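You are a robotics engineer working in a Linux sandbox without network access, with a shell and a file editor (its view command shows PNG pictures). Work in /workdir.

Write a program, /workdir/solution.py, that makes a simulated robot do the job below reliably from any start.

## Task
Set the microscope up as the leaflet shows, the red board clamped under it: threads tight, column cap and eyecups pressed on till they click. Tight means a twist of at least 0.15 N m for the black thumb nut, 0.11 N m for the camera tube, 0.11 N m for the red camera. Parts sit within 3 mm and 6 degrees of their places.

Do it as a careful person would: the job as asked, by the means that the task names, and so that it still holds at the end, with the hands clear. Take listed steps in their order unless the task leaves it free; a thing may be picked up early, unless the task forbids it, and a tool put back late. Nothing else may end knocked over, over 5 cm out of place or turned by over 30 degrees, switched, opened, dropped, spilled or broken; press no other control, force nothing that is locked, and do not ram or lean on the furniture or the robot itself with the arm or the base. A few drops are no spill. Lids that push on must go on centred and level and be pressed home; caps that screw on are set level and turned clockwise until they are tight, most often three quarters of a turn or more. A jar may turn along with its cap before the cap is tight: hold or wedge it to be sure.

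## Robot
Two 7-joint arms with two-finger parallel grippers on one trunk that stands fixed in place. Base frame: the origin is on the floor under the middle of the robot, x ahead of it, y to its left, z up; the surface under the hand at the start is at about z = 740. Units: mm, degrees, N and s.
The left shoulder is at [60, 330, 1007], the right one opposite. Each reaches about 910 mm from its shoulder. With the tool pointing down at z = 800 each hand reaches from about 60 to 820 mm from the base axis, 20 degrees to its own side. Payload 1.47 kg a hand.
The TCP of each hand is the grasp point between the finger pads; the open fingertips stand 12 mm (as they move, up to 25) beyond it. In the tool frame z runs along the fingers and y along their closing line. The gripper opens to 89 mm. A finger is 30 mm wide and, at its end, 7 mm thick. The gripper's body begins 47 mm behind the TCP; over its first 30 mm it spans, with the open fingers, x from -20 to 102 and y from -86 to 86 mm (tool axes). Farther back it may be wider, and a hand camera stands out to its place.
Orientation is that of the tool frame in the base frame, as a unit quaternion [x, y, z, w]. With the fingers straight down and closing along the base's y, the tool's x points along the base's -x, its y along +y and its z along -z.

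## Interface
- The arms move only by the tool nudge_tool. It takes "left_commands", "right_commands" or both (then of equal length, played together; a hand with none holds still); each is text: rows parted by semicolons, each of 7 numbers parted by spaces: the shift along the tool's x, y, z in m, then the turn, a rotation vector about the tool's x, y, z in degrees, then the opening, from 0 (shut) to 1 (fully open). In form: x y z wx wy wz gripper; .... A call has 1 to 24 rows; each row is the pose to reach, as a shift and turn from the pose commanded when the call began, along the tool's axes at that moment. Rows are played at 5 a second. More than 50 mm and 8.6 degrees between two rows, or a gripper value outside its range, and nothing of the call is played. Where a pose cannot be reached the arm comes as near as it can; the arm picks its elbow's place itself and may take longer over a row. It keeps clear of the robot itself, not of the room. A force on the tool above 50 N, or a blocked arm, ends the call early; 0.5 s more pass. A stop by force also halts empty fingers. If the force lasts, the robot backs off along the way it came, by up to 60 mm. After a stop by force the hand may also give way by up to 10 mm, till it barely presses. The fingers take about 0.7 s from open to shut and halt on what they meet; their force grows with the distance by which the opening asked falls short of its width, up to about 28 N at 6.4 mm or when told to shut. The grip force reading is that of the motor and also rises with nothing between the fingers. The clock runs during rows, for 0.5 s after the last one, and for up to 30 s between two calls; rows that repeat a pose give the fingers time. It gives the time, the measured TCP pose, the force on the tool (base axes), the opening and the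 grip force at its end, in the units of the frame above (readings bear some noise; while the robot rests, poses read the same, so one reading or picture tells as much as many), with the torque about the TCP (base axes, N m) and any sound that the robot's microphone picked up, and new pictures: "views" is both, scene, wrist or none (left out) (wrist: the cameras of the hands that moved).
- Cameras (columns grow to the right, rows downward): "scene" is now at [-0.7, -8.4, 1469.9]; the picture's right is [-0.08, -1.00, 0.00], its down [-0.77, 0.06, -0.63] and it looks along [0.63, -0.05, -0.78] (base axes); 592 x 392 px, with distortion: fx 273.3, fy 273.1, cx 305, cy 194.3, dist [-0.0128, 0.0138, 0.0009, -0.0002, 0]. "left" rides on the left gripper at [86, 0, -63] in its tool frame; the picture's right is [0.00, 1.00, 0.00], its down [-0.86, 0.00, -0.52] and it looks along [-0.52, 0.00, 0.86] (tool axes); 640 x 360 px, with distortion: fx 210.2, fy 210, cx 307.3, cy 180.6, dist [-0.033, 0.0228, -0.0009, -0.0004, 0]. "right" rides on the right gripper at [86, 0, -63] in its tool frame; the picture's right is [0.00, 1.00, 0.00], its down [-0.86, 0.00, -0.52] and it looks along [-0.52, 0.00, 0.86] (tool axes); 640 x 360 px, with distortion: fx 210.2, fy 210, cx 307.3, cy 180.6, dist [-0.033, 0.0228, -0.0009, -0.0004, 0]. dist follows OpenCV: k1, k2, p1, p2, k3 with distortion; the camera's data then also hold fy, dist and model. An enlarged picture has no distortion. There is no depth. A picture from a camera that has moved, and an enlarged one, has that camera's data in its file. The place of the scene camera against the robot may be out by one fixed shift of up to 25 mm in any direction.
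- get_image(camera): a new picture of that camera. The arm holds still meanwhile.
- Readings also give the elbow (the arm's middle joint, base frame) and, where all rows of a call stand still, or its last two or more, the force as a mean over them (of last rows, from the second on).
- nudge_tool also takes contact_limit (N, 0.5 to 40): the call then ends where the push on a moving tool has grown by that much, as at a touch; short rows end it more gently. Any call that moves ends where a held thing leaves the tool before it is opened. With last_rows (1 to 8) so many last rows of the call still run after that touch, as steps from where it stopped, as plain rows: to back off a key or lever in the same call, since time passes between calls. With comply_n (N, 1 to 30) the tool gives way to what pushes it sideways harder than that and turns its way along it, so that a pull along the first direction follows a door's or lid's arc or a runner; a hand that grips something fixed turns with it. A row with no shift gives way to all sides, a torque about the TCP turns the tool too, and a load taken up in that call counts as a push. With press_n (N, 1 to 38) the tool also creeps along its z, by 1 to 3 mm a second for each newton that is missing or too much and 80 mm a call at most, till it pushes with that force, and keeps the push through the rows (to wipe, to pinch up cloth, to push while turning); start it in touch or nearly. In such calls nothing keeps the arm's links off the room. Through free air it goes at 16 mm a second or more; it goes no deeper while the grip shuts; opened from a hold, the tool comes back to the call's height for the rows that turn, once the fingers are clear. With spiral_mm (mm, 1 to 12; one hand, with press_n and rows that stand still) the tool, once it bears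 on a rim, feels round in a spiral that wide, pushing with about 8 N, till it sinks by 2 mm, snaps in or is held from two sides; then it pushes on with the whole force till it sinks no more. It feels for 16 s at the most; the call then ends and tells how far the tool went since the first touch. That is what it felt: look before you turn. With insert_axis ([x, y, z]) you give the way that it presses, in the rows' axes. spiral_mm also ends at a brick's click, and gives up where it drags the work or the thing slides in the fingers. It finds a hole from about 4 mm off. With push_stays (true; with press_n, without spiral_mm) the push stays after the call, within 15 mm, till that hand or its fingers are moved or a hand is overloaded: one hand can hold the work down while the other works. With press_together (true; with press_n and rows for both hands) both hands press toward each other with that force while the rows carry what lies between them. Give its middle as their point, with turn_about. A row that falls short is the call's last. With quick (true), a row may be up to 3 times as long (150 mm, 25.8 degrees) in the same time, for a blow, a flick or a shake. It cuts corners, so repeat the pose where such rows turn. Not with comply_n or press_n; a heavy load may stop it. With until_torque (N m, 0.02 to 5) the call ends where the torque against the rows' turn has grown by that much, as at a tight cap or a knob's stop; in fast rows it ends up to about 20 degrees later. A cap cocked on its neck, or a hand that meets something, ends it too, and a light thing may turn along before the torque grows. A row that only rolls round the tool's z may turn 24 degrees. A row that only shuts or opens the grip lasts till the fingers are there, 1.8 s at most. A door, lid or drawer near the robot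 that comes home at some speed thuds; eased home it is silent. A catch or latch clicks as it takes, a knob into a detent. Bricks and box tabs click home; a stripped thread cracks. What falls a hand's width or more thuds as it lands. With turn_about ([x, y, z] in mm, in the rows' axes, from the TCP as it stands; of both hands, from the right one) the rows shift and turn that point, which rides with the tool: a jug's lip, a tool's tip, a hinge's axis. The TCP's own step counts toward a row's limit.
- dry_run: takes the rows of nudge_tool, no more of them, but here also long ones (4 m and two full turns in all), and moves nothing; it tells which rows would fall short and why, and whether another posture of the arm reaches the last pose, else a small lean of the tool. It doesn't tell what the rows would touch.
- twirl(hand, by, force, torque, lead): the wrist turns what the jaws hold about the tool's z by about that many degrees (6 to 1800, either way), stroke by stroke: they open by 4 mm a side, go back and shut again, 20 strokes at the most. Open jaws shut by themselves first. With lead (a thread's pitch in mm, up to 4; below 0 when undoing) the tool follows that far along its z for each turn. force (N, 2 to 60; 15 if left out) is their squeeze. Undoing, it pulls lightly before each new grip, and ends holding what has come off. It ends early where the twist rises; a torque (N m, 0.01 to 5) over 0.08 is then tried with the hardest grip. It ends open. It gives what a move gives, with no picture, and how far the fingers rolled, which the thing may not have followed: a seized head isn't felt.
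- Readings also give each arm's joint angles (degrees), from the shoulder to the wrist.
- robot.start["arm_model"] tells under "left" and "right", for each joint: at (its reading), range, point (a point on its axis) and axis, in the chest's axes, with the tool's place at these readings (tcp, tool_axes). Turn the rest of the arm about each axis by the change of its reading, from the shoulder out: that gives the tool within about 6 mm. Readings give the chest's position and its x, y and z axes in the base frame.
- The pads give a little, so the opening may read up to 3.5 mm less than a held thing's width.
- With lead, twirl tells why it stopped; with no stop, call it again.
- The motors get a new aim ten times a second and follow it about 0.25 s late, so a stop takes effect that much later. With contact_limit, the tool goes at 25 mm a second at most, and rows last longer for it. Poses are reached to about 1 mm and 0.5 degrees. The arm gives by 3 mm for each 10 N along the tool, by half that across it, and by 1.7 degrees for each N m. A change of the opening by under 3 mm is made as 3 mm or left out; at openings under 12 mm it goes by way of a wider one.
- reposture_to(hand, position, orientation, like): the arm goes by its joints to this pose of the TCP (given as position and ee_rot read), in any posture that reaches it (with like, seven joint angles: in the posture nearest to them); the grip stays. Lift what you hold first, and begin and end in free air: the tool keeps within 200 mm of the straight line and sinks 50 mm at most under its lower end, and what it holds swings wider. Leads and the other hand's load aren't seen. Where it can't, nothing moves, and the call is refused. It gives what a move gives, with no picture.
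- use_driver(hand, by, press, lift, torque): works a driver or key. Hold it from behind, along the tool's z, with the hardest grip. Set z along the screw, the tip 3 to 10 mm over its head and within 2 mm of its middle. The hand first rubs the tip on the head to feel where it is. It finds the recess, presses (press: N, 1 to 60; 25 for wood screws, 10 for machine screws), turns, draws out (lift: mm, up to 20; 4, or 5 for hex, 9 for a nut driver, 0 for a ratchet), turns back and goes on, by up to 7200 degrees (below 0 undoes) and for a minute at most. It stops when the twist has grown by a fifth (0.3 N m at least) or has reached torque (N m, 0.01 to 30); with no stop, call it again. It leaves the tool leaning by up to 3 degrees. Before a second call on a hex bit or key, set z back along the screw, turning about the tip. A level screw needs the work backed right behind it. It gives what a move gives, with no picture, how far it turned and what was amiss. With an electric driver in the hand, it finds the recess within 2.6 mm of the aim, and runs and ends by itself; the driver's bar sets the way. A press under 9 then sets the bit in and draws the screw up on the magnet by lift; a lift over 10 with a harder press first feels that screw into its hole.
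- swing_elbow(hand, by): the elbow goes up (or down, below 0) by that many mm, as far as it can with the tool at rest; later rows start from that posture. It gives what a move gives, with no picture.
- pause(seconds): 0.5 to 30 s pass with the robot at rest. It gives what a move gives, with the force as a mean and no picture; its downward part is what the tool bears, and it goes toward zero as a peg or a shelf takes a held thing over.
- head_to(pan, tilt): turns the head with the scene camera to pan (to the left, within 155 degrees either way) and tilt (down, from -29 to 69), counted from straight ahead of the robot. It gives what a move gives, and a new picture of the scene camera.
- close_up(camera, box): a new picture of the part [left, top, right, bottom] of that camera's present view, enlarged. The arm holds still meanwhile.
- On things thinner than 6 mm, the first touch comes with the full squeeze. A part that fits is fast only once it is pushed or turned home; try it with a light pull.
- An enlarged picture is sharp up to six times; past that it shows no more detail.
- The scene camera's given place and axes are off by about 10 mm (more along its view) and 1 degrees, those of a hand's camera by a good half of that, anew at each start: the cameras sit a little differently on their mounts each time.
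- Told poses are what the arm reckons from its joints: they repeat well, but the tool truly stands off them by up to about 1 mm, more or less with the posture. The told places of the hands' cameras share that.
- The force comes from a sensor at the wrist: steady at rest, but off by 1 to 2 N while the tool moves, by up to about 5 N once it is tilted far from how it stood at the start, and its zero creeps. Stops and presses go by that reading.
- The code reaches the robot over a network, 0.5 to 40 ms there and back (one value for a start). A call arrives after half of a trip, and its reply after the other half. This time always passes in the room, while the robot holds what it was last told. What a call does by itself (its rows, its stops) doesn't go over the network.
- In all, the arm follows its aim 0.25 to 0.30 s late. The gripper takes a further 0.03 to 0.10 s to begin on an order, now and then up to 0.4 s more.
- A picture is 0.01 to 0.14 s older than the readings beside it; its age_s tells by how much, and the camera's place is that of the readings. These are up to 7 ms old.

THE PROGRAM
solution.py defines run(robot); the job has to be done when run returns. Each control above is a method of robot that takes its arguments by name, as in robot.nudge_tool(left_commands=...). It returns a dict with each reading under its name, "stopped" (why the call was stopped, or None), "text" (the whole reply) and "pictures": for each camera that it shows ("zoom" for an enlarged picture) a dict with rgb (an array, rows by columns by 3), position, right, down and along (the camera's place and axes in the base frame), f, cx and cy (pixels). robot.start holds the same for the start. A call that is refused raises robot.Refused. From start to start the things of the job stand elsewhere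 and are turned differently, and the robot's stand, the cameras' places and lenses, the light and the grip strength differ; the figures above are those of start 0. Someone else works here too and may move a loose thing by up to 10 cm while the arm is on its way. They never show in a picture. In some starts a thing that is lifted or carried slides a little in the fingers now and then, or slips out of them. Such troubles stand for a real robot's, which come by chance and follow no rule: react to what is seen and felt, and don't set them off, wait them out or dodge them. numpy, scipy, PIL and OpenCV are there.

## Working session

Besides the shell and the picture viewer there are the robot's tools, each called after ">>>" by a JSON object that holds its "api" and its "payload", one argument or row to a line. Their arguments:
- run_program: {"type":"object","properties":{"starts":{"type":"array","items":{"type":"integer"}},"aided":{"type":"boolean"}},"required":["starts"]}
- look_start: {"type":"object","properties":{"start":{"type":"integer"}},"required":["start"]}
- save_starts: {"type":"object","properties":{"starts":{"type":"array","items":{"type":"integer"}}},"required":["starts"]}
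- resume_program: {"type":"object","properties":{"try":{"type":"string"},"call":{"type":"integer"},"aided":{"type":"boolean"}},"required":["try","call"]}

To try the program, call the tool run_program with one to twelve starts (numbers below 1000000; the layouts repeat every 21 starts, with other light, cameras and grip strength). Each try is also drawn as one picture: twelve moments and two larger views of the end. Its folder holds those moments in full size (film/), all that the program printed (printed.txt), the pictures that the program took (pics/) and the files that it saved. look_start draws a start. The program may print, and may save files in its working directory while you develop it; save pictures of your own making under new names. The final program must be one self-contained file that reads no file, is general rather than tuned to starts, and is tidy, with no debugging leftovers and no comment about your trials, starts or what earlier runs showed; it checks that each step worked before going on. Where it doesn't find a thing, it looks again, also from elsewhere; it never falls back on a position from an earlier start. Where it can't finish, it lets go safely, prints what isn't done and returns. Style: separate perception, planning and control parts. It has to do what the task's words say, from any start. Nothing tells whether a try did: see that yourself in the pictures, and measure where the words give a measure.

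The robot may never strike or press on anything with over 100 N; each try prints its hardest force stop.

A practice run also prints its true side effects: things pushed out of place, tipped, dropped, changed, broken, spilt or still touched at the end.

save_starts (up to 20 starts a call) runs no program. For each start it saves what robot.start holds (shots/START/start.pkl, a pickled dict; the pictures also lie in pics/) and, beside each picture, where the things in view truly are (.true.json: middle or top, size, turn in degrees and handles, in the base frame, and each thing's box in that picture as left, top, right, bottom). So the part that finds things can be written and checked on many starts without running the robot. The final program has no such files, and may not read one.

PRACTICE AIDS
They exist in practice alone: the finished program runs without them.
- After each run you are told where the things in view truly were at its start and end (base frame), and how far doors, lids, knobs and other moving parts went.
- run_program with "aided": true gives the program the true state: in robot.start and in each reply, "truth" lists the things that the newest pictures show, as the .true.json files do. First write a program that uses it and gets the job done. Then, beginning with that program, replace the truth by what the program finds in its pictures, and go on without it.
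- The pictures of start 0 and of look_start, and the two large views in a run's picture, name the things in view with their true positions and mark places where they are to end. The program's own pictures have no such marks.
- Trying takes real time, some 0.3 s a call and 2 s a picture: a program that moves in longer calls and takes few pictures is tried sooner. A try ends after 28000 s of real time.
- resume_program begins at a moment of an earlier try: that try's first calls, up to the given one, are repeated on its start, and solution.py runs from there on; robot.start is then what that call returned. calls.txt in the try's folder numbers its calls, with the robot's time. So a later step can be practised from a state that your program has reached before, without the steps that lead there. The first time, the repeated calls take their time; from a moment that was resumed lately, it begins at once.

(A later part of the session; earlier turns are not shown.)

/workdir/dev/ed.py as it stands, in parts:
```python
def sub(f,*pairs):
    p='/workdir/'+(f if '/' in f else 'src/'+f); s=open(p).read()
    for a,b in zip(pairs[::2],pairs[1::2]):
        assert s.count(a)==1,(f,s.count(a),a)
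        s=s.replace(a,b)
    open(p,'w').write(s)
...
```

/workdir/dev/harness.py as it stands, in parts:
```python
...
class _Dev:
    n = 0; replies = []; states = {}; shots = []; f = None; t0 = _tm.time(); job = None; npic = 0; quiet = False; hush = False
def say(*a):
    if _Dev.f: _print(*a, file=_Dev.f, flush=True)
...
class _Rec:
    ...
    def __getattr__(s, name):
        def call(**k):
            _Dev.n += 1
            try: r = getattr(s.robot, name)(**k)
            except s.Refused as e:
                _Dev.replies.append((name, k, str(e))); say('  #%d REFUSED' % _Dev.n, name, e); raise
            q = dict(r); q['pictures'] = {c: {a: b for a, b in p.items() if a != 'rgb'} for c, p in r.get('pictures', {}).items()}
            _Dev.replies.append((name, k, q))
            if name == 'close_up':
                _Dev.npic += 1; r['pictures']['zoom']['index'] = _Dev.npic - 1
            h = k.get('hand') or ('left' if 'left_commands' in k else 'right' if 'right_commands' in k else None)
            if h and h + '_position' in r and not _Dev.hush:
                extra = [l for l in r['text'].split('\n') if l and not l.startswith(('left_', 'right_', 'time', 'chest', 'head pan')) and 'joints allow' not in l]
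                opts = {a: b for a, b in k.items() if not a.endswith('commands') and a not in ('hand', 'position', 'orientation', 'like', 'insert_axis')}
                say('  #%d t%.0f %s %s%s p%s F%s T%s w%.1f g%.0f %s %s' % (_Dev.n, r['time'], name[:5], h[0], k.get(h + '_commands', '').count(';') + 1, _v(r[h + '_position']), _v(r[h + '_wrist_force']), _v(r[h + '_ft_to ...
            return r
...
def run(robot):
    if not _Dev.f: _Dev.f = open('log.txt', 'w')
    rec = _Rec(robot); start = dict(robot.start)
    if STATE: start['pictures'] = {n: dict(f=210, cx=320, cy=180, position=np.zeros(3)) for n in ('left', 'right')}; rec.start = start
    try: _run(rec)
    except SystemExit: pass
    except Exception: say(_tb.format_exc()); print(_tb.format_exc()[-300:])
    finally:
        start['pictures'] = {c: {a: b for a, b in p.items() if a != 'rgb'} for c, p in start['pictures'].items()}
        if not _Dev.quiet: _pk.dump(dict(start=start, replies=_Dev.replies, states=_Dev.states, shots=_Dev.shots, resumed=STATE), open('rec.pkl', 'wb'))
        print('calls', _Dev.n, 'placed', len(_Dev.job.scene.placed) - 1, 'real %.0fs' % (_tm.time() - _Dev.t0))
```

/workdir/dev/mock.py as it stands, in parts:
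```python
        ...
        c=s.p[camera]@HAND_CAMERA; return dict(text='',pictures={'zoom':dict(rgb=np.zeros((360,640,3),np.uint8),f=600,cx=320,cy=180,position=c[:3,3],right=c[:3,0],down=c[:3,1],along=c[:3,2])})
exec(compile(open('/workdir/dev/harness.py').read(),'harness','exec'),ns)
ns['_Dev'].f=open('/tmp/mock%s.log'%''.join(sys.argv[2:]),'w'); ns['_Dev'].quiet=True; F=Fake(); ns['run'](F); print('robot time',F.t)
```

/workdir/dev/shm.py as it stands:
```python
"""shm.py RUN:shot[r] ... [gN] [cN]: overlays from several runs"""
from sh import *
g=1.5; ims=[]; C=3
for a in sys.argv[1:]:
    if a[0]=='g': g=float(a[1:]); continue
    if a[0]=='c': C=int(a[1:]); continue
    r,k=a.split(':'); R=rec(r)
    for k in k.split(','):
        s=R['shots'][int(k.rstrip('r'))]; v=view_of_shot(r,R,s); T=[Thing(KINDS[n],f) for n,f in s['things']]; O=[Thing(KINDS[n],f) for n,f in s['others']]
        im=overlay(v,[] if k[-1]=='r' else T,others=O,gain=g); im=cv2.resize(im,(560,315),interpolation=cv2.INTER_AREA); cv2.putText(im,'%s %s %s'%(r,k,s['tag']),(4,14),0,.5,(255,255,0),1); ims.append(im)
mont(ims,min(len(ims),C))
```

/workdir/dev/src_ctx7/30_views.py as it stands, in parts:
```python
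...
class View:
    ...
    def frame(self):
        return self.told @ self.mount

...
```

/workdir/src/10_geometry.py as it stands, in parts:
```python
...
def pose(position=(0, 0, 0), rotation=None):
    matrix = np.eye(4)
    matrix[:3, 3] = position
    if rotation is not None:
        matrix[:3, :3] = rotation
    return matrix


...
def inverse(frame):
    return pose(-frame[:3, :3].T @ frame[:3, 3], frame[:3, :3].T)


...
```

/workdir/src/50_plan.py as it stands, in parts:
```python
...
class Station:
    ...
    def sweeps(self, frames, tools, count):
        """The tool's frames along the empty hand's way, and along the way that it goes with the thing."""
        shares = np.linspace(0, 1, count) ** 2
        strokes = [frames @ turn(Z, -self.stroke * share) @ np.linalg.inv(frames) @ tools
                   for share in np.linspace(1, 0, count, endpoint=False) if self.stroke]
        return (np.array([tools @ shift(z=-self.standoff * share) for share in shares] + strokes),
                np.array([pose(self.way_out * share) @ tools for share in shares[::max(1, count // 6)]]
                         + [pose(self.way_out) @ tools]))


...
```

```bash
cd /workdir/runs; for s in 6 9 2; do echo "--- $s"; awk '/^== head/,0' 020_start$s/log.txt | grep -v "^  #" | head -22 | cut -c1-260; done; echo; tail -30 020_start3/log.txt | cut -c1-200
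```

```text
--- 6
== head  call 608  real 2220s
 plan 7.3s head left w54 g15/0.6 (562,185,746 l15 r16 o68)>(597,-39,947 l15 r37 o61)
 refit head True (553.7 185.6 790.2) tilt 0.0 d (0.6 -0.2 0.0) a0.4 q(0.52 0.48) shot 128
 refit head True (555.5 185.1 790.2) tilt 0.0 d (1.8 -0.5 0.0) a0.3 q(0.36 0.34 0.37 0.33 0.32 0.32 0.31 0.30 0.44) shot 129
 held True (-0.6 -0.2 -0.2 -0.1 -0.4 0.0) q(0.36 0.40 0.36 0.15 0.13 0.12 0.08 0.06) shot 130
 stand True base (601.9 -40.1 740.0 0.0 0.0 0.1) q(0.51) shot 132
 placed zoom (-2.1 -0.1 0.6 0.1 1.6 -0.1) q(0.47) shot 133
 lower left 16.1
 insert True (1.2 -0.1 0.5)
 stand True base (601.9 -39.9 740.0 0.0 -0.0 0.2) q(0.48) shot 135
 placed zoom (1.2 0.0 5.5 -0.0 0.0 0.0) q(0.00) shot 136
 placed head (-6.3 0.0 31.6 0.0 -0.2 -0.0) q(0.00) shot 137
 !! TROUBLE it does not sit in its place
 check felt (2.1 0.0 0.0 0.0 -1.1 -0.4) seen (-5.6 0.1 31.7 0.0 -1.3 -0.4) at (594.4 -40.0 983.9)
 !! TROUBLE there is no free way
 !! TROUBLE there is no free way
 !! TROUBLE there is no free way
 !! TROUBLE there is no free way
 stand True base (601.6 -39.4 740.0 -0.0 0.0 0.0) q(0.65) shot 143
 survey 38s False 24 leaflet(928 -287 870) t0; tray(496 -338 750) t0; rest(645 349 749) t0; nest(544 187 750) t0; camera(775 -539 762) t0; tube(640 -251 754) t90; lamp(471 404 786) t0; eyecup(743 -389 747) t0; eyepiece(490 324 764) t0; eyecup(394 -580 756) t80
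 mounts ['(7.87 1.64 9.57 0.13 0.05 -0.53)', '(-1.93 -2.85 0.96 -0.19 0.44 0.12)']
 plan 9.1s head None
--- 9
== head  call 709  real 2797s
 plan 4.8s head left w54 g7/0.3 (575,483,740 l7 r135 o68)>(598,61,948 l8 r27 o61)
 refit head True (583.5 478.0 784.2) tilt 0.0 d (-0.6 -0.5 0.0) a0.3 q(0.56 0.50) shot 186
 refit head True (583.2 477.5 784.2) tilt 0.0 d (-0.3 -0.4 0.0) a0.2 q(0.51 0.48) shot 187
 held True (0.7 -0.1 -0.4 -0.1 0.2 -0.0) q(0.39 0.39 0.33 0.15 0.17 0.15 0.08 0.08) shot 188
 stand True base (601.7 59.6 740.0 0.0 -0.0 0.2) q(0.44) shot 190
 placed zoom (-1.6 -0.3 0.2 0.0 0.8 0.2) q(0.48) shot 191
 lower left 16.5
 insert True (-0.8 0.1 -0.5)
 stand True base (601.7 60.1 739.9 -0.0 -0.0 0.3) q(0.39) shot 193
 placed zoom (0.3 -0.5 -0.0 0.0 0.0 0.1) q(0.53) shot 194
 placed head (0.1 0.0 0.1 -0.0 -2.3 -0.3) q(0.11) shot 195
 stand True base (601.6 59.8 740.0 0.0 -0.0 0.1) q(0.40) shot 197
 placed zoom (1.5 0.0 -0.4 -0.0 0.0 -0.0) q(0.00) shot 198
 placed head (-6.7 0.2 -8.2 -0.4 -0.4 1.3) q(0.07) shot 199
 !! TROUBLE it does not sit in its place
 check felt (-0.1 -0.2 -0.7 -0.3 -0.8 0.4) seen (-6.6 -0.0 -8.3 -0.7 -1.2 1.7) at (592.1 59.4 994.2)
 stand False base (601.6 59.8 740.0 0.0 -0.0 0.1) q(0.00 0.00 0.00) shot 209
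 survey 53s True 24 leaflet(955 -240 870) t0; tray(528 -229 747) t0; nest(527 279 751) t0; rest(738 442 748) t0; lamp(665 -282 786) t0; eyecup(513 -442 747) t0; eyecup(760 -227 747) t0; camera(785 -312 762) t0; tube(465 1 761) t0; eyepiece(505 428 764) t0; eye
 mounts ['(1.53 -0.05 -4.92 -0.00 0.26 0.15)', '(4.36 -0.62 -9.79 0.28 -0.02 0.34)']
 plan 1.7s head left w54 g27/1.4 (592,59,941 l0 r27 o68)>(600,59,949 l21 r30 o61)
 refit head False (592.1 59.4 994.2) tilt 0.2 d (0.0 0.0 0.0) a0.0 q(0.06 0.09 0.11 0.13 0.07 0.07 0.05 0.05 0.02) shot 220
--- 2
== head  call 677  real 3040s
 plan 3.4s head left w54 g15/0.6 (450,165,746 l14 r200 o68)>(597,-40,949 l15 r36 o61)
 refit head True (459.7 166.1 790.2) tilt 0.0 d (-0.8 0.9 0.0) a0.4 q(0.52 0.45) shot 173
 refit head True (458.4 166.3 790.2) tilt 0.0 d (-1.3 0.2 -0.0) a0.3 q(0.42 0.46 0.33 0.47 0.41 0.42 0.44 0.46 0.43) shot 174
 held True (-0.3 -0.0 0.0 -0.1 -0.3 -0.1) q(0.33 0.34 0.26 0.14 0.13 0.07 0.07 0.10) shot 175
 stand True base (601.2 -40.3 739.9 -0.0 -0.0 0.1) q(0.53) shot 177
 placed zoom (-1.4 0.1 0.2 0.1 1.0 -0.1) q(0.59) shot 178
 lower left 13.7
 insert True (2.5 1.9 -1.4)
 stand True base (601.4 -40.5 740.0 -0.0 -0.0 0.1) q(0.47) shot 180
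 placed zoom (0.6 0.7 0.0 -0.0 0.1 -0.2) q(0.66) shot 181
 placed head (-3.3 -1.2 -1.4 -1.3 1.4 -0.5) q(0.19) shot 182
 stand True base (600.7 -40.0 740.0 0.0 0.0 0.2) q(0.43) shot 184
 placed zoom (0.8 -1.1 -0.4 -0.1 -0.6 1.1) q(0.38) shot 185
 placed head (0.5 9.6 -7.9 0.2 -0.8 0.4) q(0.01) shot 186
 !! TROUBLE it does not sit in its place
 check felt (2.5 1.1 -1.3 -0.2 0.1 3.6) seen (2.3 10.9 -7.9 0.1 -0.8 4.0) at (590.1 -39.5 994.6)
 stand True base (601.1 -40.6 739.8 -0.0 -0.0 0.1) q(0.49) shot 196
 survey 39s True 24 leaflet(949 -273 870) t0; tray(522 -333 748) t0; rest(764 214 748) t0; nest(497 181 750) t0; tube(665 -251 754) t90; eyecup(451 -125 747) t0; eyepiece(719 420 764) t0; lamp(472 -25 786) t0; eyepiece(486 83 764) t0; eyecup(477 -440 753) t0; 
 mounts ['(-3.00 2.09 4.31 -0.11 -0.40 -0.17)', '(0.54 -3.91 -1.87 0.77 -0.71 0.03)']
 plan 1.8s head right w54 g15/0.6 (600,-30,942 l17 r22 o68)>(598,-40,949 l15 r30 o61)
 refit head False (590.1 -39.5 994.6) tilt 2.0 d (0.0 0.0 0.0) a0.0 q(0.07 0.08 0.00 0.00 0.00 0.02 0.00 0.00 0.00) shot 207

    self.persist(self.set_up, step, 6)
    ~~~~~~~~~~~~^^^^^^^^^^^^^^^^^^^^^^
  File "solution.py", line 2508, in persist
    return action(step)
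  File "solution.py", line 2527, in set_up
    self.move(self.planner.next_leg, step)
    ~~~~~~~~~^^^^^^^^^^^^^^^^^^^^^^^^^^^^^
  File "solution.py", line 2466, in move
    self.install(hand, leg)
    ~~~~~~~~~~~~^^^^^^^^^^^
  File "solution.py", line 2441, in install
    self.check(hand, thing, step)
    ~~~~~~~~~~^^^^^^^^^^^^^^^^^^^
  File "solution.py", line 2611, in new
    _Dev.qs = []; return f(old, *a, **k)
                         ~^^^^^^^^^^^^^^
  File "solution.py", line 2670, in _
    finally: say(' check', 'felt', felt, 'seen', rel(), 'at', _v(thing.centre))
                                                 ~~~^^
  File "solution.py", line 2667, in rel
    def rel(): seat = s.seat_of(step); return _v(twist_of(inverse(seat) @ thing.kind.nearest(thing.frame, seat)))
                                                 ~~~~~~~~^^^^^^^^^^^^^^^^^^^^^^^^^^^^^^^^^^^^^^^^^^^^^^^^^^^^^^^
  File "solution.py", line 51, in twist_of
    return np.r_[frame[:3, 3], Rotation.from_matrix(frame[:3, :3]).as_rotvec(degrees=True)]
                               ~~~~~~~~~~~~~~~~~~~~^^^^^^^^^^^^^^^
  File "scipy/spatial/transform/_rotation.pyx", line 1143, in scipy.spatial.transform._rotation.Rotation.from_matrix
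ValueError: Non-positive determinant (left-handed or null coordinate frame) in rotation matrix 0: [[ 8.0e+91 -1.7e+76 -5.0e+91]
 [ 1.0e+90 -2.2e+74 -6.3e+89]
 [-5.0e+91  1.1e+76  3.1e+91]].
```

```bash
cd /workdir/runs; ls -la --time-style=full-iso 020_start1 020_start11 | cut -c1-150; ls -d 020*; tail -15 020_start1/log.txt | cut -c1-250; cat /tmp/p1.log | grep -E "^[0-9]|NO ROUTE|None" | cut -c1-160; ps aux | sort -k3 -n -r | head -4 | cut -c1-200
```

```text
020_start1:
total 244
drwxr-xr-x  4 agent agent   4096 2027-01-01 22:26:57.137372656 +0000 .
drwxr-xr-x 64 agent agent   4096 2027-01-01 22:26:57.206948127 +0000 ..
drwxr-xr-x  2 agent agent  36864 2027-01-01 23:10:22.358015088 +0000 .link
-rw-r--r--  1 agent agent  44795 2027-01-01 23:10:28.709468107 +0000 log.txt
drwxr-xr-x  2 agent agent  12288 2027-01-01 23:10:22.357364038 +0000 pics
-rw-r--r--  1 agent agent      0 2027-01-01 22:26:56.641372638 +0000 printed.txt
-rw-r--r--  1 agent agent 137047 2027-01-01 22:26:56.336067119 +0000 solution.py

020_start11:
total 4300
drwxr-xr-x  4 agent agent    4096 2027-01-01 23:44:56.773543693 +0000 .
drwxr-xr-x 64 agent agent    4096 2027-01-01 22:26:57.206948127 +0000 ..
-rw-r--r--  1 agent agent    9928 1970-01-01 00:00:00.000000000 +0000 calls.txt
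drwxr-xr-x  2 agent agent    4096 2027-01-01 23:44:56.617543687 +0000 film
-rw-r--r--  1 agent agent 1485150 1970-01-01 00:00:00.000000000 +0000 film.png
-rw-r--r--  1 agent agent   29648 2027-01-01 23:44:37.497542989 +0000 log.txt
drwxr-xr-x  2 agent agent   12288 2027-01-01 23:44:37.487263943 +0000 pics
-rw-r--r--  1 agent agent     540 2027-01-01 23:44:37.533542990 +0000 printed.txt
-rw-r--r--  1 agent agent 2698746 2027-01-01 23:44:37.529542990 +0000 rec.pkl
-rw-r--r--  1 agent agent  137047 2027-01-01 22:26:27.591587003 +0000 solution.py
020_start0
020_start1
020_start10
020_start11
020_start2
020_start3
020_start4
020_start5
020_start6
020_start7
020_start8
020_start9
  #591 t1144 nudge l12 p(479.2 453.6 790.3) F(-0.4 0.6 0.8) T(-0.10 -0.08 0.00) w44.0 g0 {'contact_limit': 6} hardest press of base, trunk or arm so far: 54 N | stops so far: 1
  #592 t1145 nudge l1 p(479.1 453.5 790.4) F(-0.5 0.5 0.9) T(-0.08 -0.10 0.00) w29.6 g28  hardest press of base, trunk or arm so far: 54 N | stops so far: 1
  #593 t1147 nudge l9 p(479.7 453.5 831.7) F(-0.3 0.4 0.2) T(-0.07 -0.07 0.00) w29.6 g28 {'contact_limit': 18} hardest press of base, trunk or arm so far: 54 N | stops so far: 1
  #594 t1154 nudge l23 p(520.6 -8.3 1100.7) F(-0.2 1.4 1.0) T(-0.21 0.05 -0.08) w29.6 g28  hardest press of base, trunk or arm so far: 54 N | stops so far: 1
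 held True (-0.1 -0.0 0.6 -0.1 -0.0 0.0) q(0.66) shot 114
 stand True base (602.4 -41.3 740.0 -0.0 0.0 -0.5) q(0.41) shot 116
 placed head (-4.3 0.1 -9.5 -0.6 -0.3 0.1) q(0.05) shot 117
  #597 t1156 nudge l4 p(556.7 -7.4 1102.4) F(-0.4 0.5 0.8) T(-0.09 0.04 -0.02) w29.6 g28  hardest press of base, trunk or arm so far: 54 N | stops so far: 1
  #598 t1161 nudge l21 p(563.7 -7.5 1072.1) F(-0.3 1.1 0.0) T(-0.17 -0.03 -0.07) w29.6 g28 {'contact_limit': 5} hardest press of base, trunk or arm so far: 54 N | stops so far: 1
 lower left -4.4
 insert True (0.9 -0.1 -3.8)
  #599 t1162 nudge l1 p(563.7 -7.5 1072.2) F(-0.4 0.8 0.8) T(-0.13 -0.02 -0.05) w37.6 g0  heard: thud | hardest press of base, trunk or arm so far: 54 N | stops so far: 1
  #600 t1163 nudge l4 p(534.0 -7.2 1124.0) F(0.0 0.6 1.0) T(-0.10 0.05 -0.04) w37.6 g0  hardest press of base, trunk or arm so far: 54 N | stops so far: 1
 stand True base (602.9 -43.1 740.0 -0.0 -0.0 0.2) q(0.32 0.32 0.32) shot 119
 placed head (-16.8 73.7 -3730.1 -0.1 0.2 -0.2) q(0.01) shot 120
1 [602. -40.] [6, 6, 5, 5, 6, 6] 260s 
2 [602. -40.] [6, 6, 5, 5, 6, 6] 103s 
4 [ 602. -141.] [6, 6, 5, 5, 6, 6] 250s 
6 [601. -39.] [6, 6, 5, 5, 6, 6] 155s 
7 [601. -40.] [6, 6, 5, 5, 6, 6] 458s 
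8 [602. -40.] [6, 6, 5, 5, 6, 6] 252s 
9 [602.  61.] [6, 6, 5, 5, 6, 6] 147s 
10 [603. -39.] [6, 6, 5, 5, 6, 6] 114s 
11 [601.  60.] [6, 6, 5, 5, 6, 6] 597s 
12 [602.  60.] [6, 6, 5, 5, 6, 6] 361s 
13 [602.  59.] [6, 6, 5, 5, 6, 6] 187s 
14 [602.  60.] [6, 6, 5, 5, 6, 6] 199s 
15 [602. -40.] [6, 6, 5, 5, 6, 6] 692s 
16 [ 602. -140.] [6, 6, 5, 5, 6, 6] 473s 
17 [602.  60.] [6, 6, 5, 5, 6, 6] 365s 
18 [604.  60.] [6, 6, 5, 5, 6, 6] 590s 
19 [602. -41.] [6, 6, 5, 5, 6, 6] 258s 
root         1  0.2  0.3  67292 14168 ?        S<Ll Jan01   2:58 /process_api --firecracker-init --addr 0.0.0.0:2024 --max-ws-buffer-size 32768 --block-local-connections --log-vsock-port 5002 --contro
root      8845  0.1  0.0      0     0 ?        I    06:13   0:00 [kdamond.0]
root      8807  0.0  0.0      0     0 ?        I    06:13   0:00 [kworker/1:1-cgroup_pidlist_destroy]
```

```bash
cd /workdir/dev; cat > /tmp/e6.py <<'EOF'
from ed import *
sub('10_geometry.py','''    return pose(-frame[:3, :3].T @ frame[:3, 3], frame[:3, :3].T)
''','''    return np.linalg.inv(frame)
''')
sub('50_plan.py','np.linalg.inv(frames)','inverse(frames)')
sub('dev/harness.py',"""    rec = _Rec(robot); start = dict(robot.start)
""","""    import faulthandler, signal
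    faulthandler.dump_traceback_later(_Dev.limit + 300, exit=True, file=_Dev.f)
    def _late(*a): say('WATCHDOG', ''.join(_tb.format_stack()[-8:])); raise SystemExit
    with suppress(Exception): signal.signal(signal.SIGALRM, _late); signal.alarm(_Dev.limit)
    rec = _Rec(robot); start = dict(robot.start)
""","    n = 0; replies","    limit = 6000; n = 0; replies","""    finally:
        start['pictures']""","""    finally:
        faulthandler.cancel_dump_traceback_later()
        with suppress(Exception): signal.alarm(0)
        start['pictures']""","and 'joints allow' not in l]","and 'joints allow' not in l and ('hardest press' not in l or l != getattr(_Dev, 'hard', '') and not setattr(_Dev, 'hard', l))]")
EOF
PYTHONPATH=. python3 /tmp/e6.py; cd ../runs; for s in 2 3 7; do echo "--- $s"; awk '/^== zoom/,/^== head/' 020_start$s/log.txt | grep -v "^  #" | head -22 | cut -c1-330; done; grep -n -m3 "hardest" 020_start1/log.txt | cut -c1-300
```

```text
--- 2
== zoom  call 657  real 3002s
 plan 2.1s zoom left w46 g15/1.0 (570,342,740 l14 r64 o60)>(601,-39,861 l15 r37 o53)
 refit zoom True (574.5 348.5 793.7) tilt 0.0 d (0.3 0.1 -0.0) a0.1 q(0.65 0.63) shot 163
 refit zoom True (574.2 348.8 793.7) tilt 0.0 d (-0.3 0.3 -0.0) a0.0 q(0.59 0.59) shot 164
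 held True (-0.6 -0.1 0.1 -0.1 0.0 -0.0) q(0.52) shot 165
 stand True base (600.8 -40.6 739.9 -0.0 0.0 -0.0) q(0.55) shot 167
 placed arm (0.4 0.0 0.5 0.1 -0.7 -0.1) q(0.56) shot 168
 lower left 0.4
 insert True (0.3 0.1 0.4)
 stand True base (601.0 -40.0 739.9 -0.0 0.0 0.0) q(0.57) shot 170
 placed arm (0.3 0.2 -0.2 -0.1 -0.0 0.1) q(0.61) shot 171
 placed zoom (-1.3 -0.3 -0.2 0.0 0.3 -0.9) q(0.69) shot 172
 check felt (0.8 -0.1 0.4 -0.1 -0.3 0.3) seen (-0.4 -0.4 -0.2 -0.1 0.0 -0.6) at (607.6 -40.3 914.6)
 TRUTH holder 602,-39,777 y-90 t0; board 602,-39,776 y-91 t0; clamp 603,5,780 y89 t1; clamp 603,-82,780 y-96 t1; sleeve 699,-39,825 y1 t0; arm 645,-40,909 y-90 t1; body 602,-33,915 y0 t1; nut 602,-83,791 y-102 t0; nut 602,5,791 y-26 t0; cap 699,-40,953 y-180 t0
== head  call 677  real 3040s
--- 3
== zoom  call 532  real 2082s
 plan 2.9s zoom left w46 g27/1.5 (801,115,740 l28 r162 o60)>(602,-90,861 l28 r118 o53)
 refit zoom True (803.5 119.4 793.7) tilt 0.0 d (-1.8 -1.4 -0.0) a0.1 q(0.69 0.67) shot 92
 refit zoom True (804.1 120.4 793.8) tilt 0.0 d (0.6 1.0 0.0) a0.1 q(0.55 0.70) shot 93
 held True (1.6 -0.1 -0.1 -0.1 0.4 0.1) q(0.72) shot 94
 stand True base (602.2 -90.7 740.0 0.0 0.0 0.0) q(0.39) shot 96
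 placed arm (0.7 0.3 -0.9 0.3 1.0 -0.3) q(0.56) shot 97
 lower left 0.5
 insert True (0.1 -0.3 0.5)
 stand True base (602.5 -90.4 740.0 -0.0 0.0 -0.0) q(0.50) shot 99
 placed arm (0.1 -0.1 0.1 -0.2 -0.1 -0.0) q(0.58) shot 100
 placed zoom (0.9 2.7 -0.6 1.4 -1.0 0.0) q(0.64) shot 101
 check felt (0.6 -1.0 0.6 -0.4 -0.2 -0.2) seen (1.5 1.7 -0.6 1.1 -1.2 -0.2) at (609.7 -89.3 915.2)
 TRUTH holder 602,-90,777 y90 t0; board 603,-90,776 y-91 t0; clamp 602,-47,780 y87 t1; clamp 603,-133,780 y-96 t1; sleeve 699,-89,825 y180 t0; arm 645,-90,909 y-90 t1; body 602,-97,915 y180 t1; nut 602,-134,791 y129 t0; nut 602,-46,791 y119 t0; cap 699,-90,953 y0 t0
== head  call 552  real 2126s
--- 7
== zoom  call 637  real 3215s
 plan 2.4s zoom left w46 g7/0.3 (663,231,740 l8 r236 o60)>(602,-39,860 l8 r216 o53)
 refit zoom True (668.6 236.4 793.7) tilt 0.0 d (0.6 0.1 -0.0) a0.2 q(0.69 0.59) shot 130
 refit zoom True (668.2 236.1 793.7) tilt 0.0 d (-0.4 -0.3 -0.0) a0.0 q(0.54 0.63) shot 131
 held True (0.0 0.1 -0.2 0.3 0.4 -0.0) q(0.60) shot 132
 stand True base (603.7 -41.0 740.0 -0.0 0.0 0.0) q(0.56) shot 134
 placed arm (0.0 -0.5 -0.5 -0.6 0.4 -0.2) q(0.51) shot 135
 lower left 0.6
 insert True (0.0 -0.4 0.6)
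 stand True base (603.4 -40.8 740.0 -0.0 0.0 0.1) q(0.54) shot 137
 placed arm (-0.0 0.4 -0.4 0.2 0.3 0.3) q(0.48) shot 138
 placed zoom (1.3 0.1 -0.3 -0.1 -0.9 -0.5) q(0.65) shot 139
 check felt (-0.3 -0.4 0.6 -0.0 0.1 -0.3) seen (1.0 -0.3 -0.3 -0.1 -0.7 -0.8) at (609.5 -41.0 914.5)
 TRUTH holder 602,-40,777 y90 t0; board 602,-40,776 y89 t0; clamp 602,-84,780 y88 t1; clamp 601,3,780 y84 t1; sleeve 699,-39,825 y-90 t0; arm 645,-40,909 y-90 t1; body 602,-33,915 y0 t1; nut 602,-84,791 y-61 t0; nut 602,4,791 y-111 t0; cap 699,-40,953 y-90 t0
== head  call 658  real 3256s
283:  #481 t937 nudge r14 p(663.3 -269.5 775.9) F(0.6 1.3 0.3) T(-0.22 0.09 0.06) w29.2 g28 {'contact_limit': 5} the right forearm leant on something, up to 54 N | hardest press of base, trunk or arm so far: 54 N | stops so far: 1 | stopped in row 14 (right hand): the arm was blocked (forearm on som
285:  #482 t938 nudge r1 p(664.1 -270.1 775.9) F(0.6 1.5 0.9) T(-0.22 0.08 0.05) w43.2 g0  the right forearm leant on something, up to 7 N | hardest press of base, trunk or arm so far: 54 N | stops so far: 1
286:  #483 t940 nudge r7 p(640.0 -354.3 823.8) F(0.4 1.6 0.9) T(-0.24 0.07 0.03) w43.2 g0  hardest press of base, trunk or arm so far: 54 N | stops so far: 1
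```

```bash
cd /workdir/dev; export OMP_NUM_THREADS=1 OPENBLAS_NUM_THREADS=1; python3 shm.py 020_start2:163,163r,172 020_start3:92,92r,101 020_start7:130,130r,139 g1.2 c3; grep -h "survey\|refit zoom" ../runs/018_start[23]/log.txt ../runs/020_start[23]/log.txt | grep -o "zoom([^)]*)\|refit zoom.\{40\}" | tr '\n' ' '
```

```text
zoom(575 349 794) zoom(575 349 794) refit zoom True (574.3 348.8 793.7) tilt 0.0 d (-0 refit zoom True (574.4 349.5 793.7) tilt 0.0 d (0. zoom(806 112 794) zoom(806 112 794) zoom(806 112 794) zoom(806 112 794) zoom(806 112 794) refit zoom True (806.5 110.7 793.8) tilt 0.0 d (0. refit zoom True (806.3 110.8 793.8) tilt 0.0 d (-0 zoom(574 348 794) zoom(574 348 794) zoom(574 348 794) zoom(574 348 794) refit zoom True (574.5 348.5 793.7) tilt 0.0 d (0. refit zoom True (574.2 348.8 793.7) tilt 0.0 d (-0 zoom(805 121 794) refit zoom True (803.5 119.4 793.7) tilt 0.0 d (-1 refit zoom True (804.1 120.4 793.8) tilt 0.0 d (0. 
```

View /tmp/m.png

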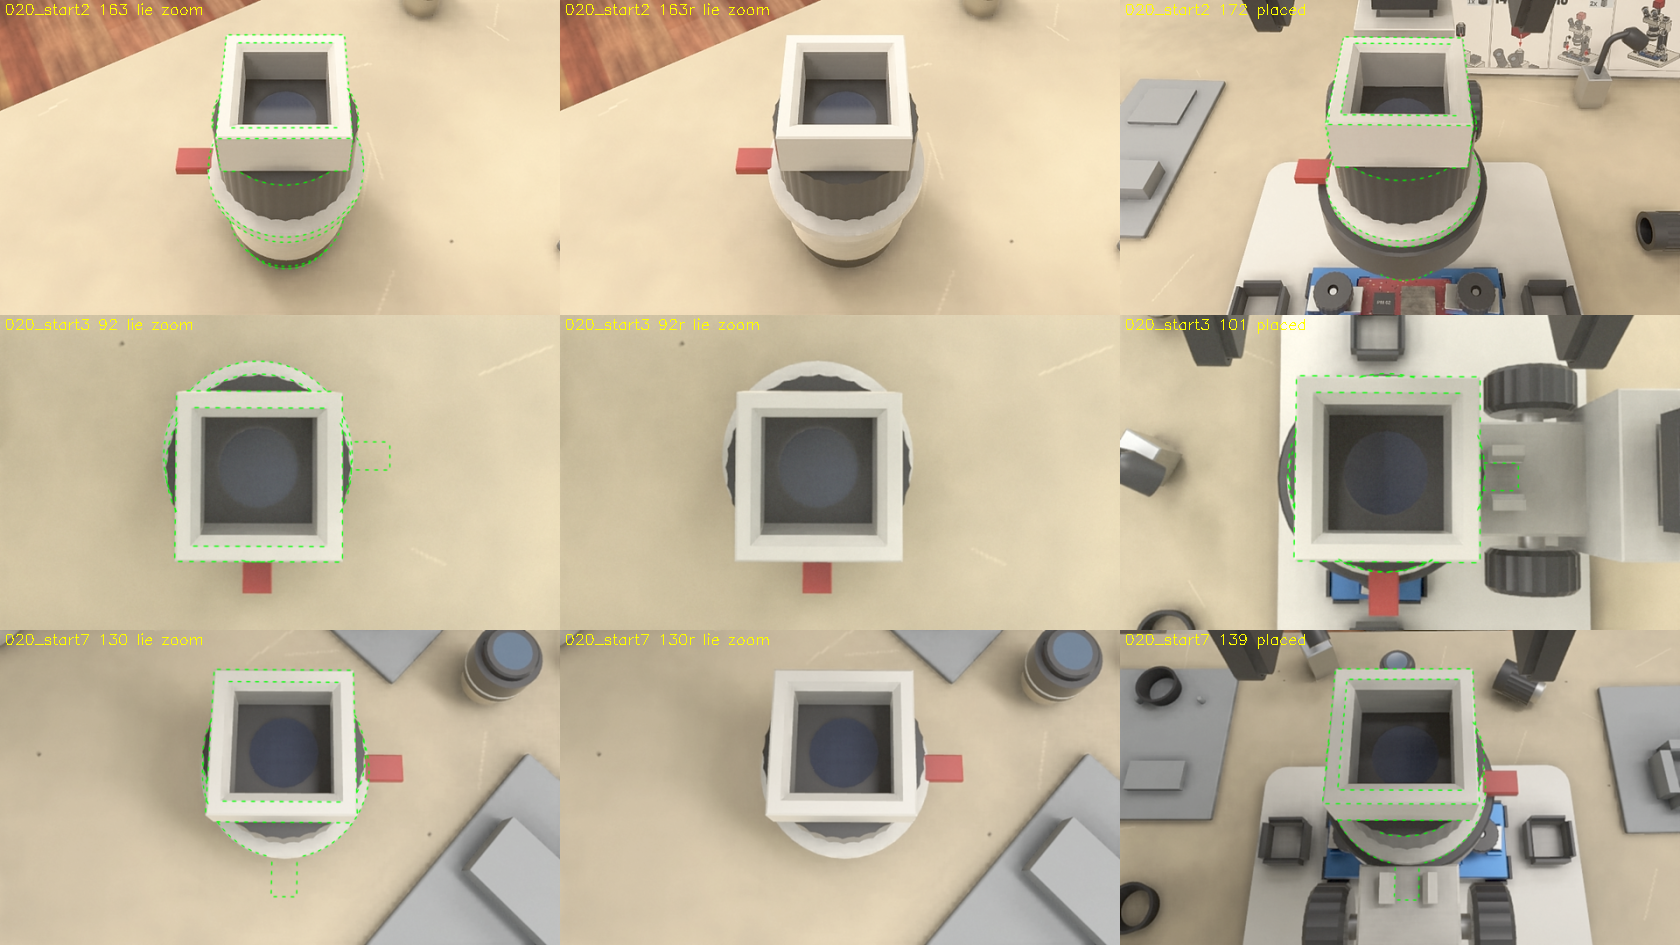

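```bash
cd /workdir/runs; for s in 5 11; do echo "--- $s"; awk '/^== left nut/,0' 020_start$s/log.txt | grep -E "screw|TROUBLE|plan|lower|insert|held|==|placed" | head -19 | cut -c1-420; done; grep -h "screw" 020_start*/log.txt | cut -c1-100
```

```text
--- 5
== left nut  call 157  real 758s
 plan 6.8s nut right w24 g34/2.0 (845,-25,740 l34 r177 o38)>(602,104,783 l34 r134 o31)
 held True (0.5 -0.0 0.3 0.0 -1.1 0.0) q(0.64) shot 74
 placed holder (0.1 -0.0 -0.2 0.1 -0.5 -0.0) q(0.67) shot 77
 lower left 6.3
 insert True (0.7 -0.1 6.3)
 screw 0.263 idle (0.04 -0.02) calls 171-296 strokes 25 angle 6 went (0.7 0.4 -6.2) twists 0 -0 -1 1 1 -0 -0 2 -1 -1 4 -3 3 0 1 -3 -2 -0 -0 -1 -2 -1 -2 5 -1 5 14 16 24 17 19 19 19 19 21 20 25 22 20 20 20 18 16 15 14 9 14 17 26 27 F (1 1 -1) (2 1 -0) (-0 0 -1) (-0 -1 -1) (0 -0 -1)
== right nut  call 301  real 1122s
 plan 26.6s nut right w24 g7/5.6 (442,-359,740 l8 r-8 o38)>(465,75,740 l7 r32 o38)
 held True (-1.4 -0.1 0.4 0.0 -0.7 0.0) q(0.37 0.42 0.34 0.15 0.16 0.07 0.08 0.08) shot 80
 lower left -0.3
 plan 20.2s nut left w24 g0/0.3 (465,75,740 l0 r47 o38)>(601,16,783 l0 r135 o31)
 held True (2.1 0.1 -2.3 -0.0 -4.0 -0.0) q(0.26 0.33 0.28 0.26 0.24 0.07 0.11 0.16) shot 83
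 placed holder (-0.2 -0.2 -0.1 -0.1 0.5 -0.2) q(0.46) shot 86
 lower left 13.8
 insert True (9.3 3.6 7.4)
 !! TROUBLE it is no longer on its thread
 screw None idle (0.02 0.02) calls 344-348 strokes 1 angle 0 went (-0.0 0.0 -0.2) twists 0 0 0 F (-4 -8 6) (-4 -8 6)
 plan 43.4s nut None
--- 11
== left nut  call 126  real 630s
 plan 20.3s nut left w24 g0/0.3 (436,-21,740 l0 r247 o38)>(602,105,783 l0 r128 o31)
 held True (0.5 0.1 0.4 -0.0 0.1 0.0) q(0.55) shot 52
 placed holder (0.2 0.1 0.1 0.1 -0.4 -0.1) q(0.72) shot 55
 lower left 6.4
 insert True (0.5 -0.3 6.4)
 screw 0.231 idle (-0.02 -0.01) calls 139-259 strokes 24 angle 63 went (-0.8 1.1 -6.0) twists 0 0 0 3 1 1 -2 1 -2 -2 1 3 -2 -4 0 -3 3 -3 -1 1 1 -2 -0 -0 -4 -9 10 9 9 9 10 15 14 14 15 14 14 15 14 14 15 14 14 10 14 15 19 23 21 27 F (1 -0 0) (1 -1 -0) (1 -0 -0) (-0 0 0) (0 -0 0)
== right nut  call 264  real 949s
 plan 10.5s nut right w24 g7/0.9 (431,-236,741 l14 r17 o38)>(601,16,784 l7 r60 o31)
 held True (-0.7 0.0 0.5 0.0 2.2 0.0) q(0.72) shot 58
 placed holder (-0.1 -0.1 -0.0 -0.4 0.1 -0.8) q(0.51) shot 61
 lower left 6.2
 insert True (0.6 -0.5 6.2)
 !! TROUBLE it is no longer on its thread
 screw None idle (0.01 -0.02) calls 277-281 strokes 1 angle 0 went (0.0 -0.0 -0.2) twists 0 0 0 F (1 0 0) (1 0 0)
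 plan 24.8s nut left w24 g0/0.3 (601,16,784 l0 r120 o38)>(600,17,784 l0 r134 o31)
 !! TROUBLE it is not where it was
 plan 127.5s nut None
 plan 92.8s nut None
 screw 0.236 idle (0.01 0.00) calls 158-283 strokes 24 angle 87 went (0.5 -0.2 -6.0) twists 0 1 2 -0
 screw 0.255 idle (0.01 0.01) calls 385-494 strokes 24 angle 43 went (1.0 0.2 -6.0) twists 0 0 0 2 -
 screw 0.234 idle (-0.01 -0.00) calls 139-251 strokes 24 angle 42 went (0.2 0.2 -6.0) twists 0 0 0 -
 screw 0.196 idle (0.01 0.02) calls 269-392 strokes 24 angle 81 went (-0.9 -0.5 -6.0) twists 2 -2 2 
 screw 0.253 idle (0.01 -0.00) calls 214-339 strokes 24 angle 84 went (0.5 -0.4 -6.0) twists 0 -2 3 
 screw 0.235 idle (-0.01 -0.01) calls 360-483 strokes 24 angle 72 went (-1.0 1.4 -6.0) twists 2 -2 -
 screw 0.231 idle (-0.02 -0.01) calls 139-259 strokes 24 angle 63 went (-0.8 1.1 -6.0) twists 0 0 0 
 screw None idle (0.01 -0.02) calls 277-281 strokes 1 angle 0 went (0.0 -0.0 -0.2) twists 0 0 0 F (1
 screw 0.238 idle (-0.00 0.00) calls 169-299 strokes 25 angle 3 went (-0.9 0.7 -6.2) twists 1 -1 0 2
 screw 0.239 idle (-0.00 -0.01) calls 318-448 strokes 25 angle 3 went (0.4 0.8 -6.2) twists 1 2 -2 -
 screw 0.231 idle (0.02 0.01) calls 139-252 strokes 24 angle 51 went (1.5 0.9 -6.0) twists 0 0 0 2 -
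 screw 0.239 idle (0.01 0.01) calls 271-395 strokes 24 angle 72 went (-1.4 0.3 -6.0) twists -0 -1 3 
 screw 0.263 idle (0.04 -0.02) calls 171-296 strokes 25 angle 6 went (0.7 0.4 -6.2) twists 0 -0 -1 1
 screw None idle (0.02 0.02) calls 344-348 strokes 1 angle 0 went (-0.0 0.0 -0.2) twists 0 0 0 F (-4
 screw None idle (0.06 0.03) calls 425-527 strokes 24 angle 0 went (0.4 0.5 -4.5) twists 0 0 0 3 0 2
 screw None idle (0.11 0.11) calls 574-579 strokes 1 angle 0 went (0.0 -0.0 0.0) twists 0 0 0 F (-1 
 screw 0.201 idle (-0.00 -0.00) calls 141-266 strokes 24 angle 84 went (0.0 -0.3 -6.0) twists -0 -2 
 screw 0.236 idle (0.00 0.00) calls 328-457 strokes 25 angle 87 went (-0.4 -0.3 -6.3) twists -3 -2 -
 screw 0.249 idle (-0.01 -0.01) calls 177-294 strokes 24 angle 51 went (-0.3 -0.3 -6.0) twists 0 0 0
 screw 0.202 idle (-0.02 -0.01) calls 313-437 strokes 24 angle 84 went (-0.6 -0.3 -6.0) twists 2 2 1
 screw 0.23 idle (-0.02 -0.02) calls 141-270 strokes 25 angle 3 went (0.7 1.8 -6.2) twists 3 3 -0 0 
 screw 0.226 idle (-0.02 -0.02) calls 289-401 strokes 24 angle 46 went (-0.1 -0.8 -6.0) twists 0 0 0
```

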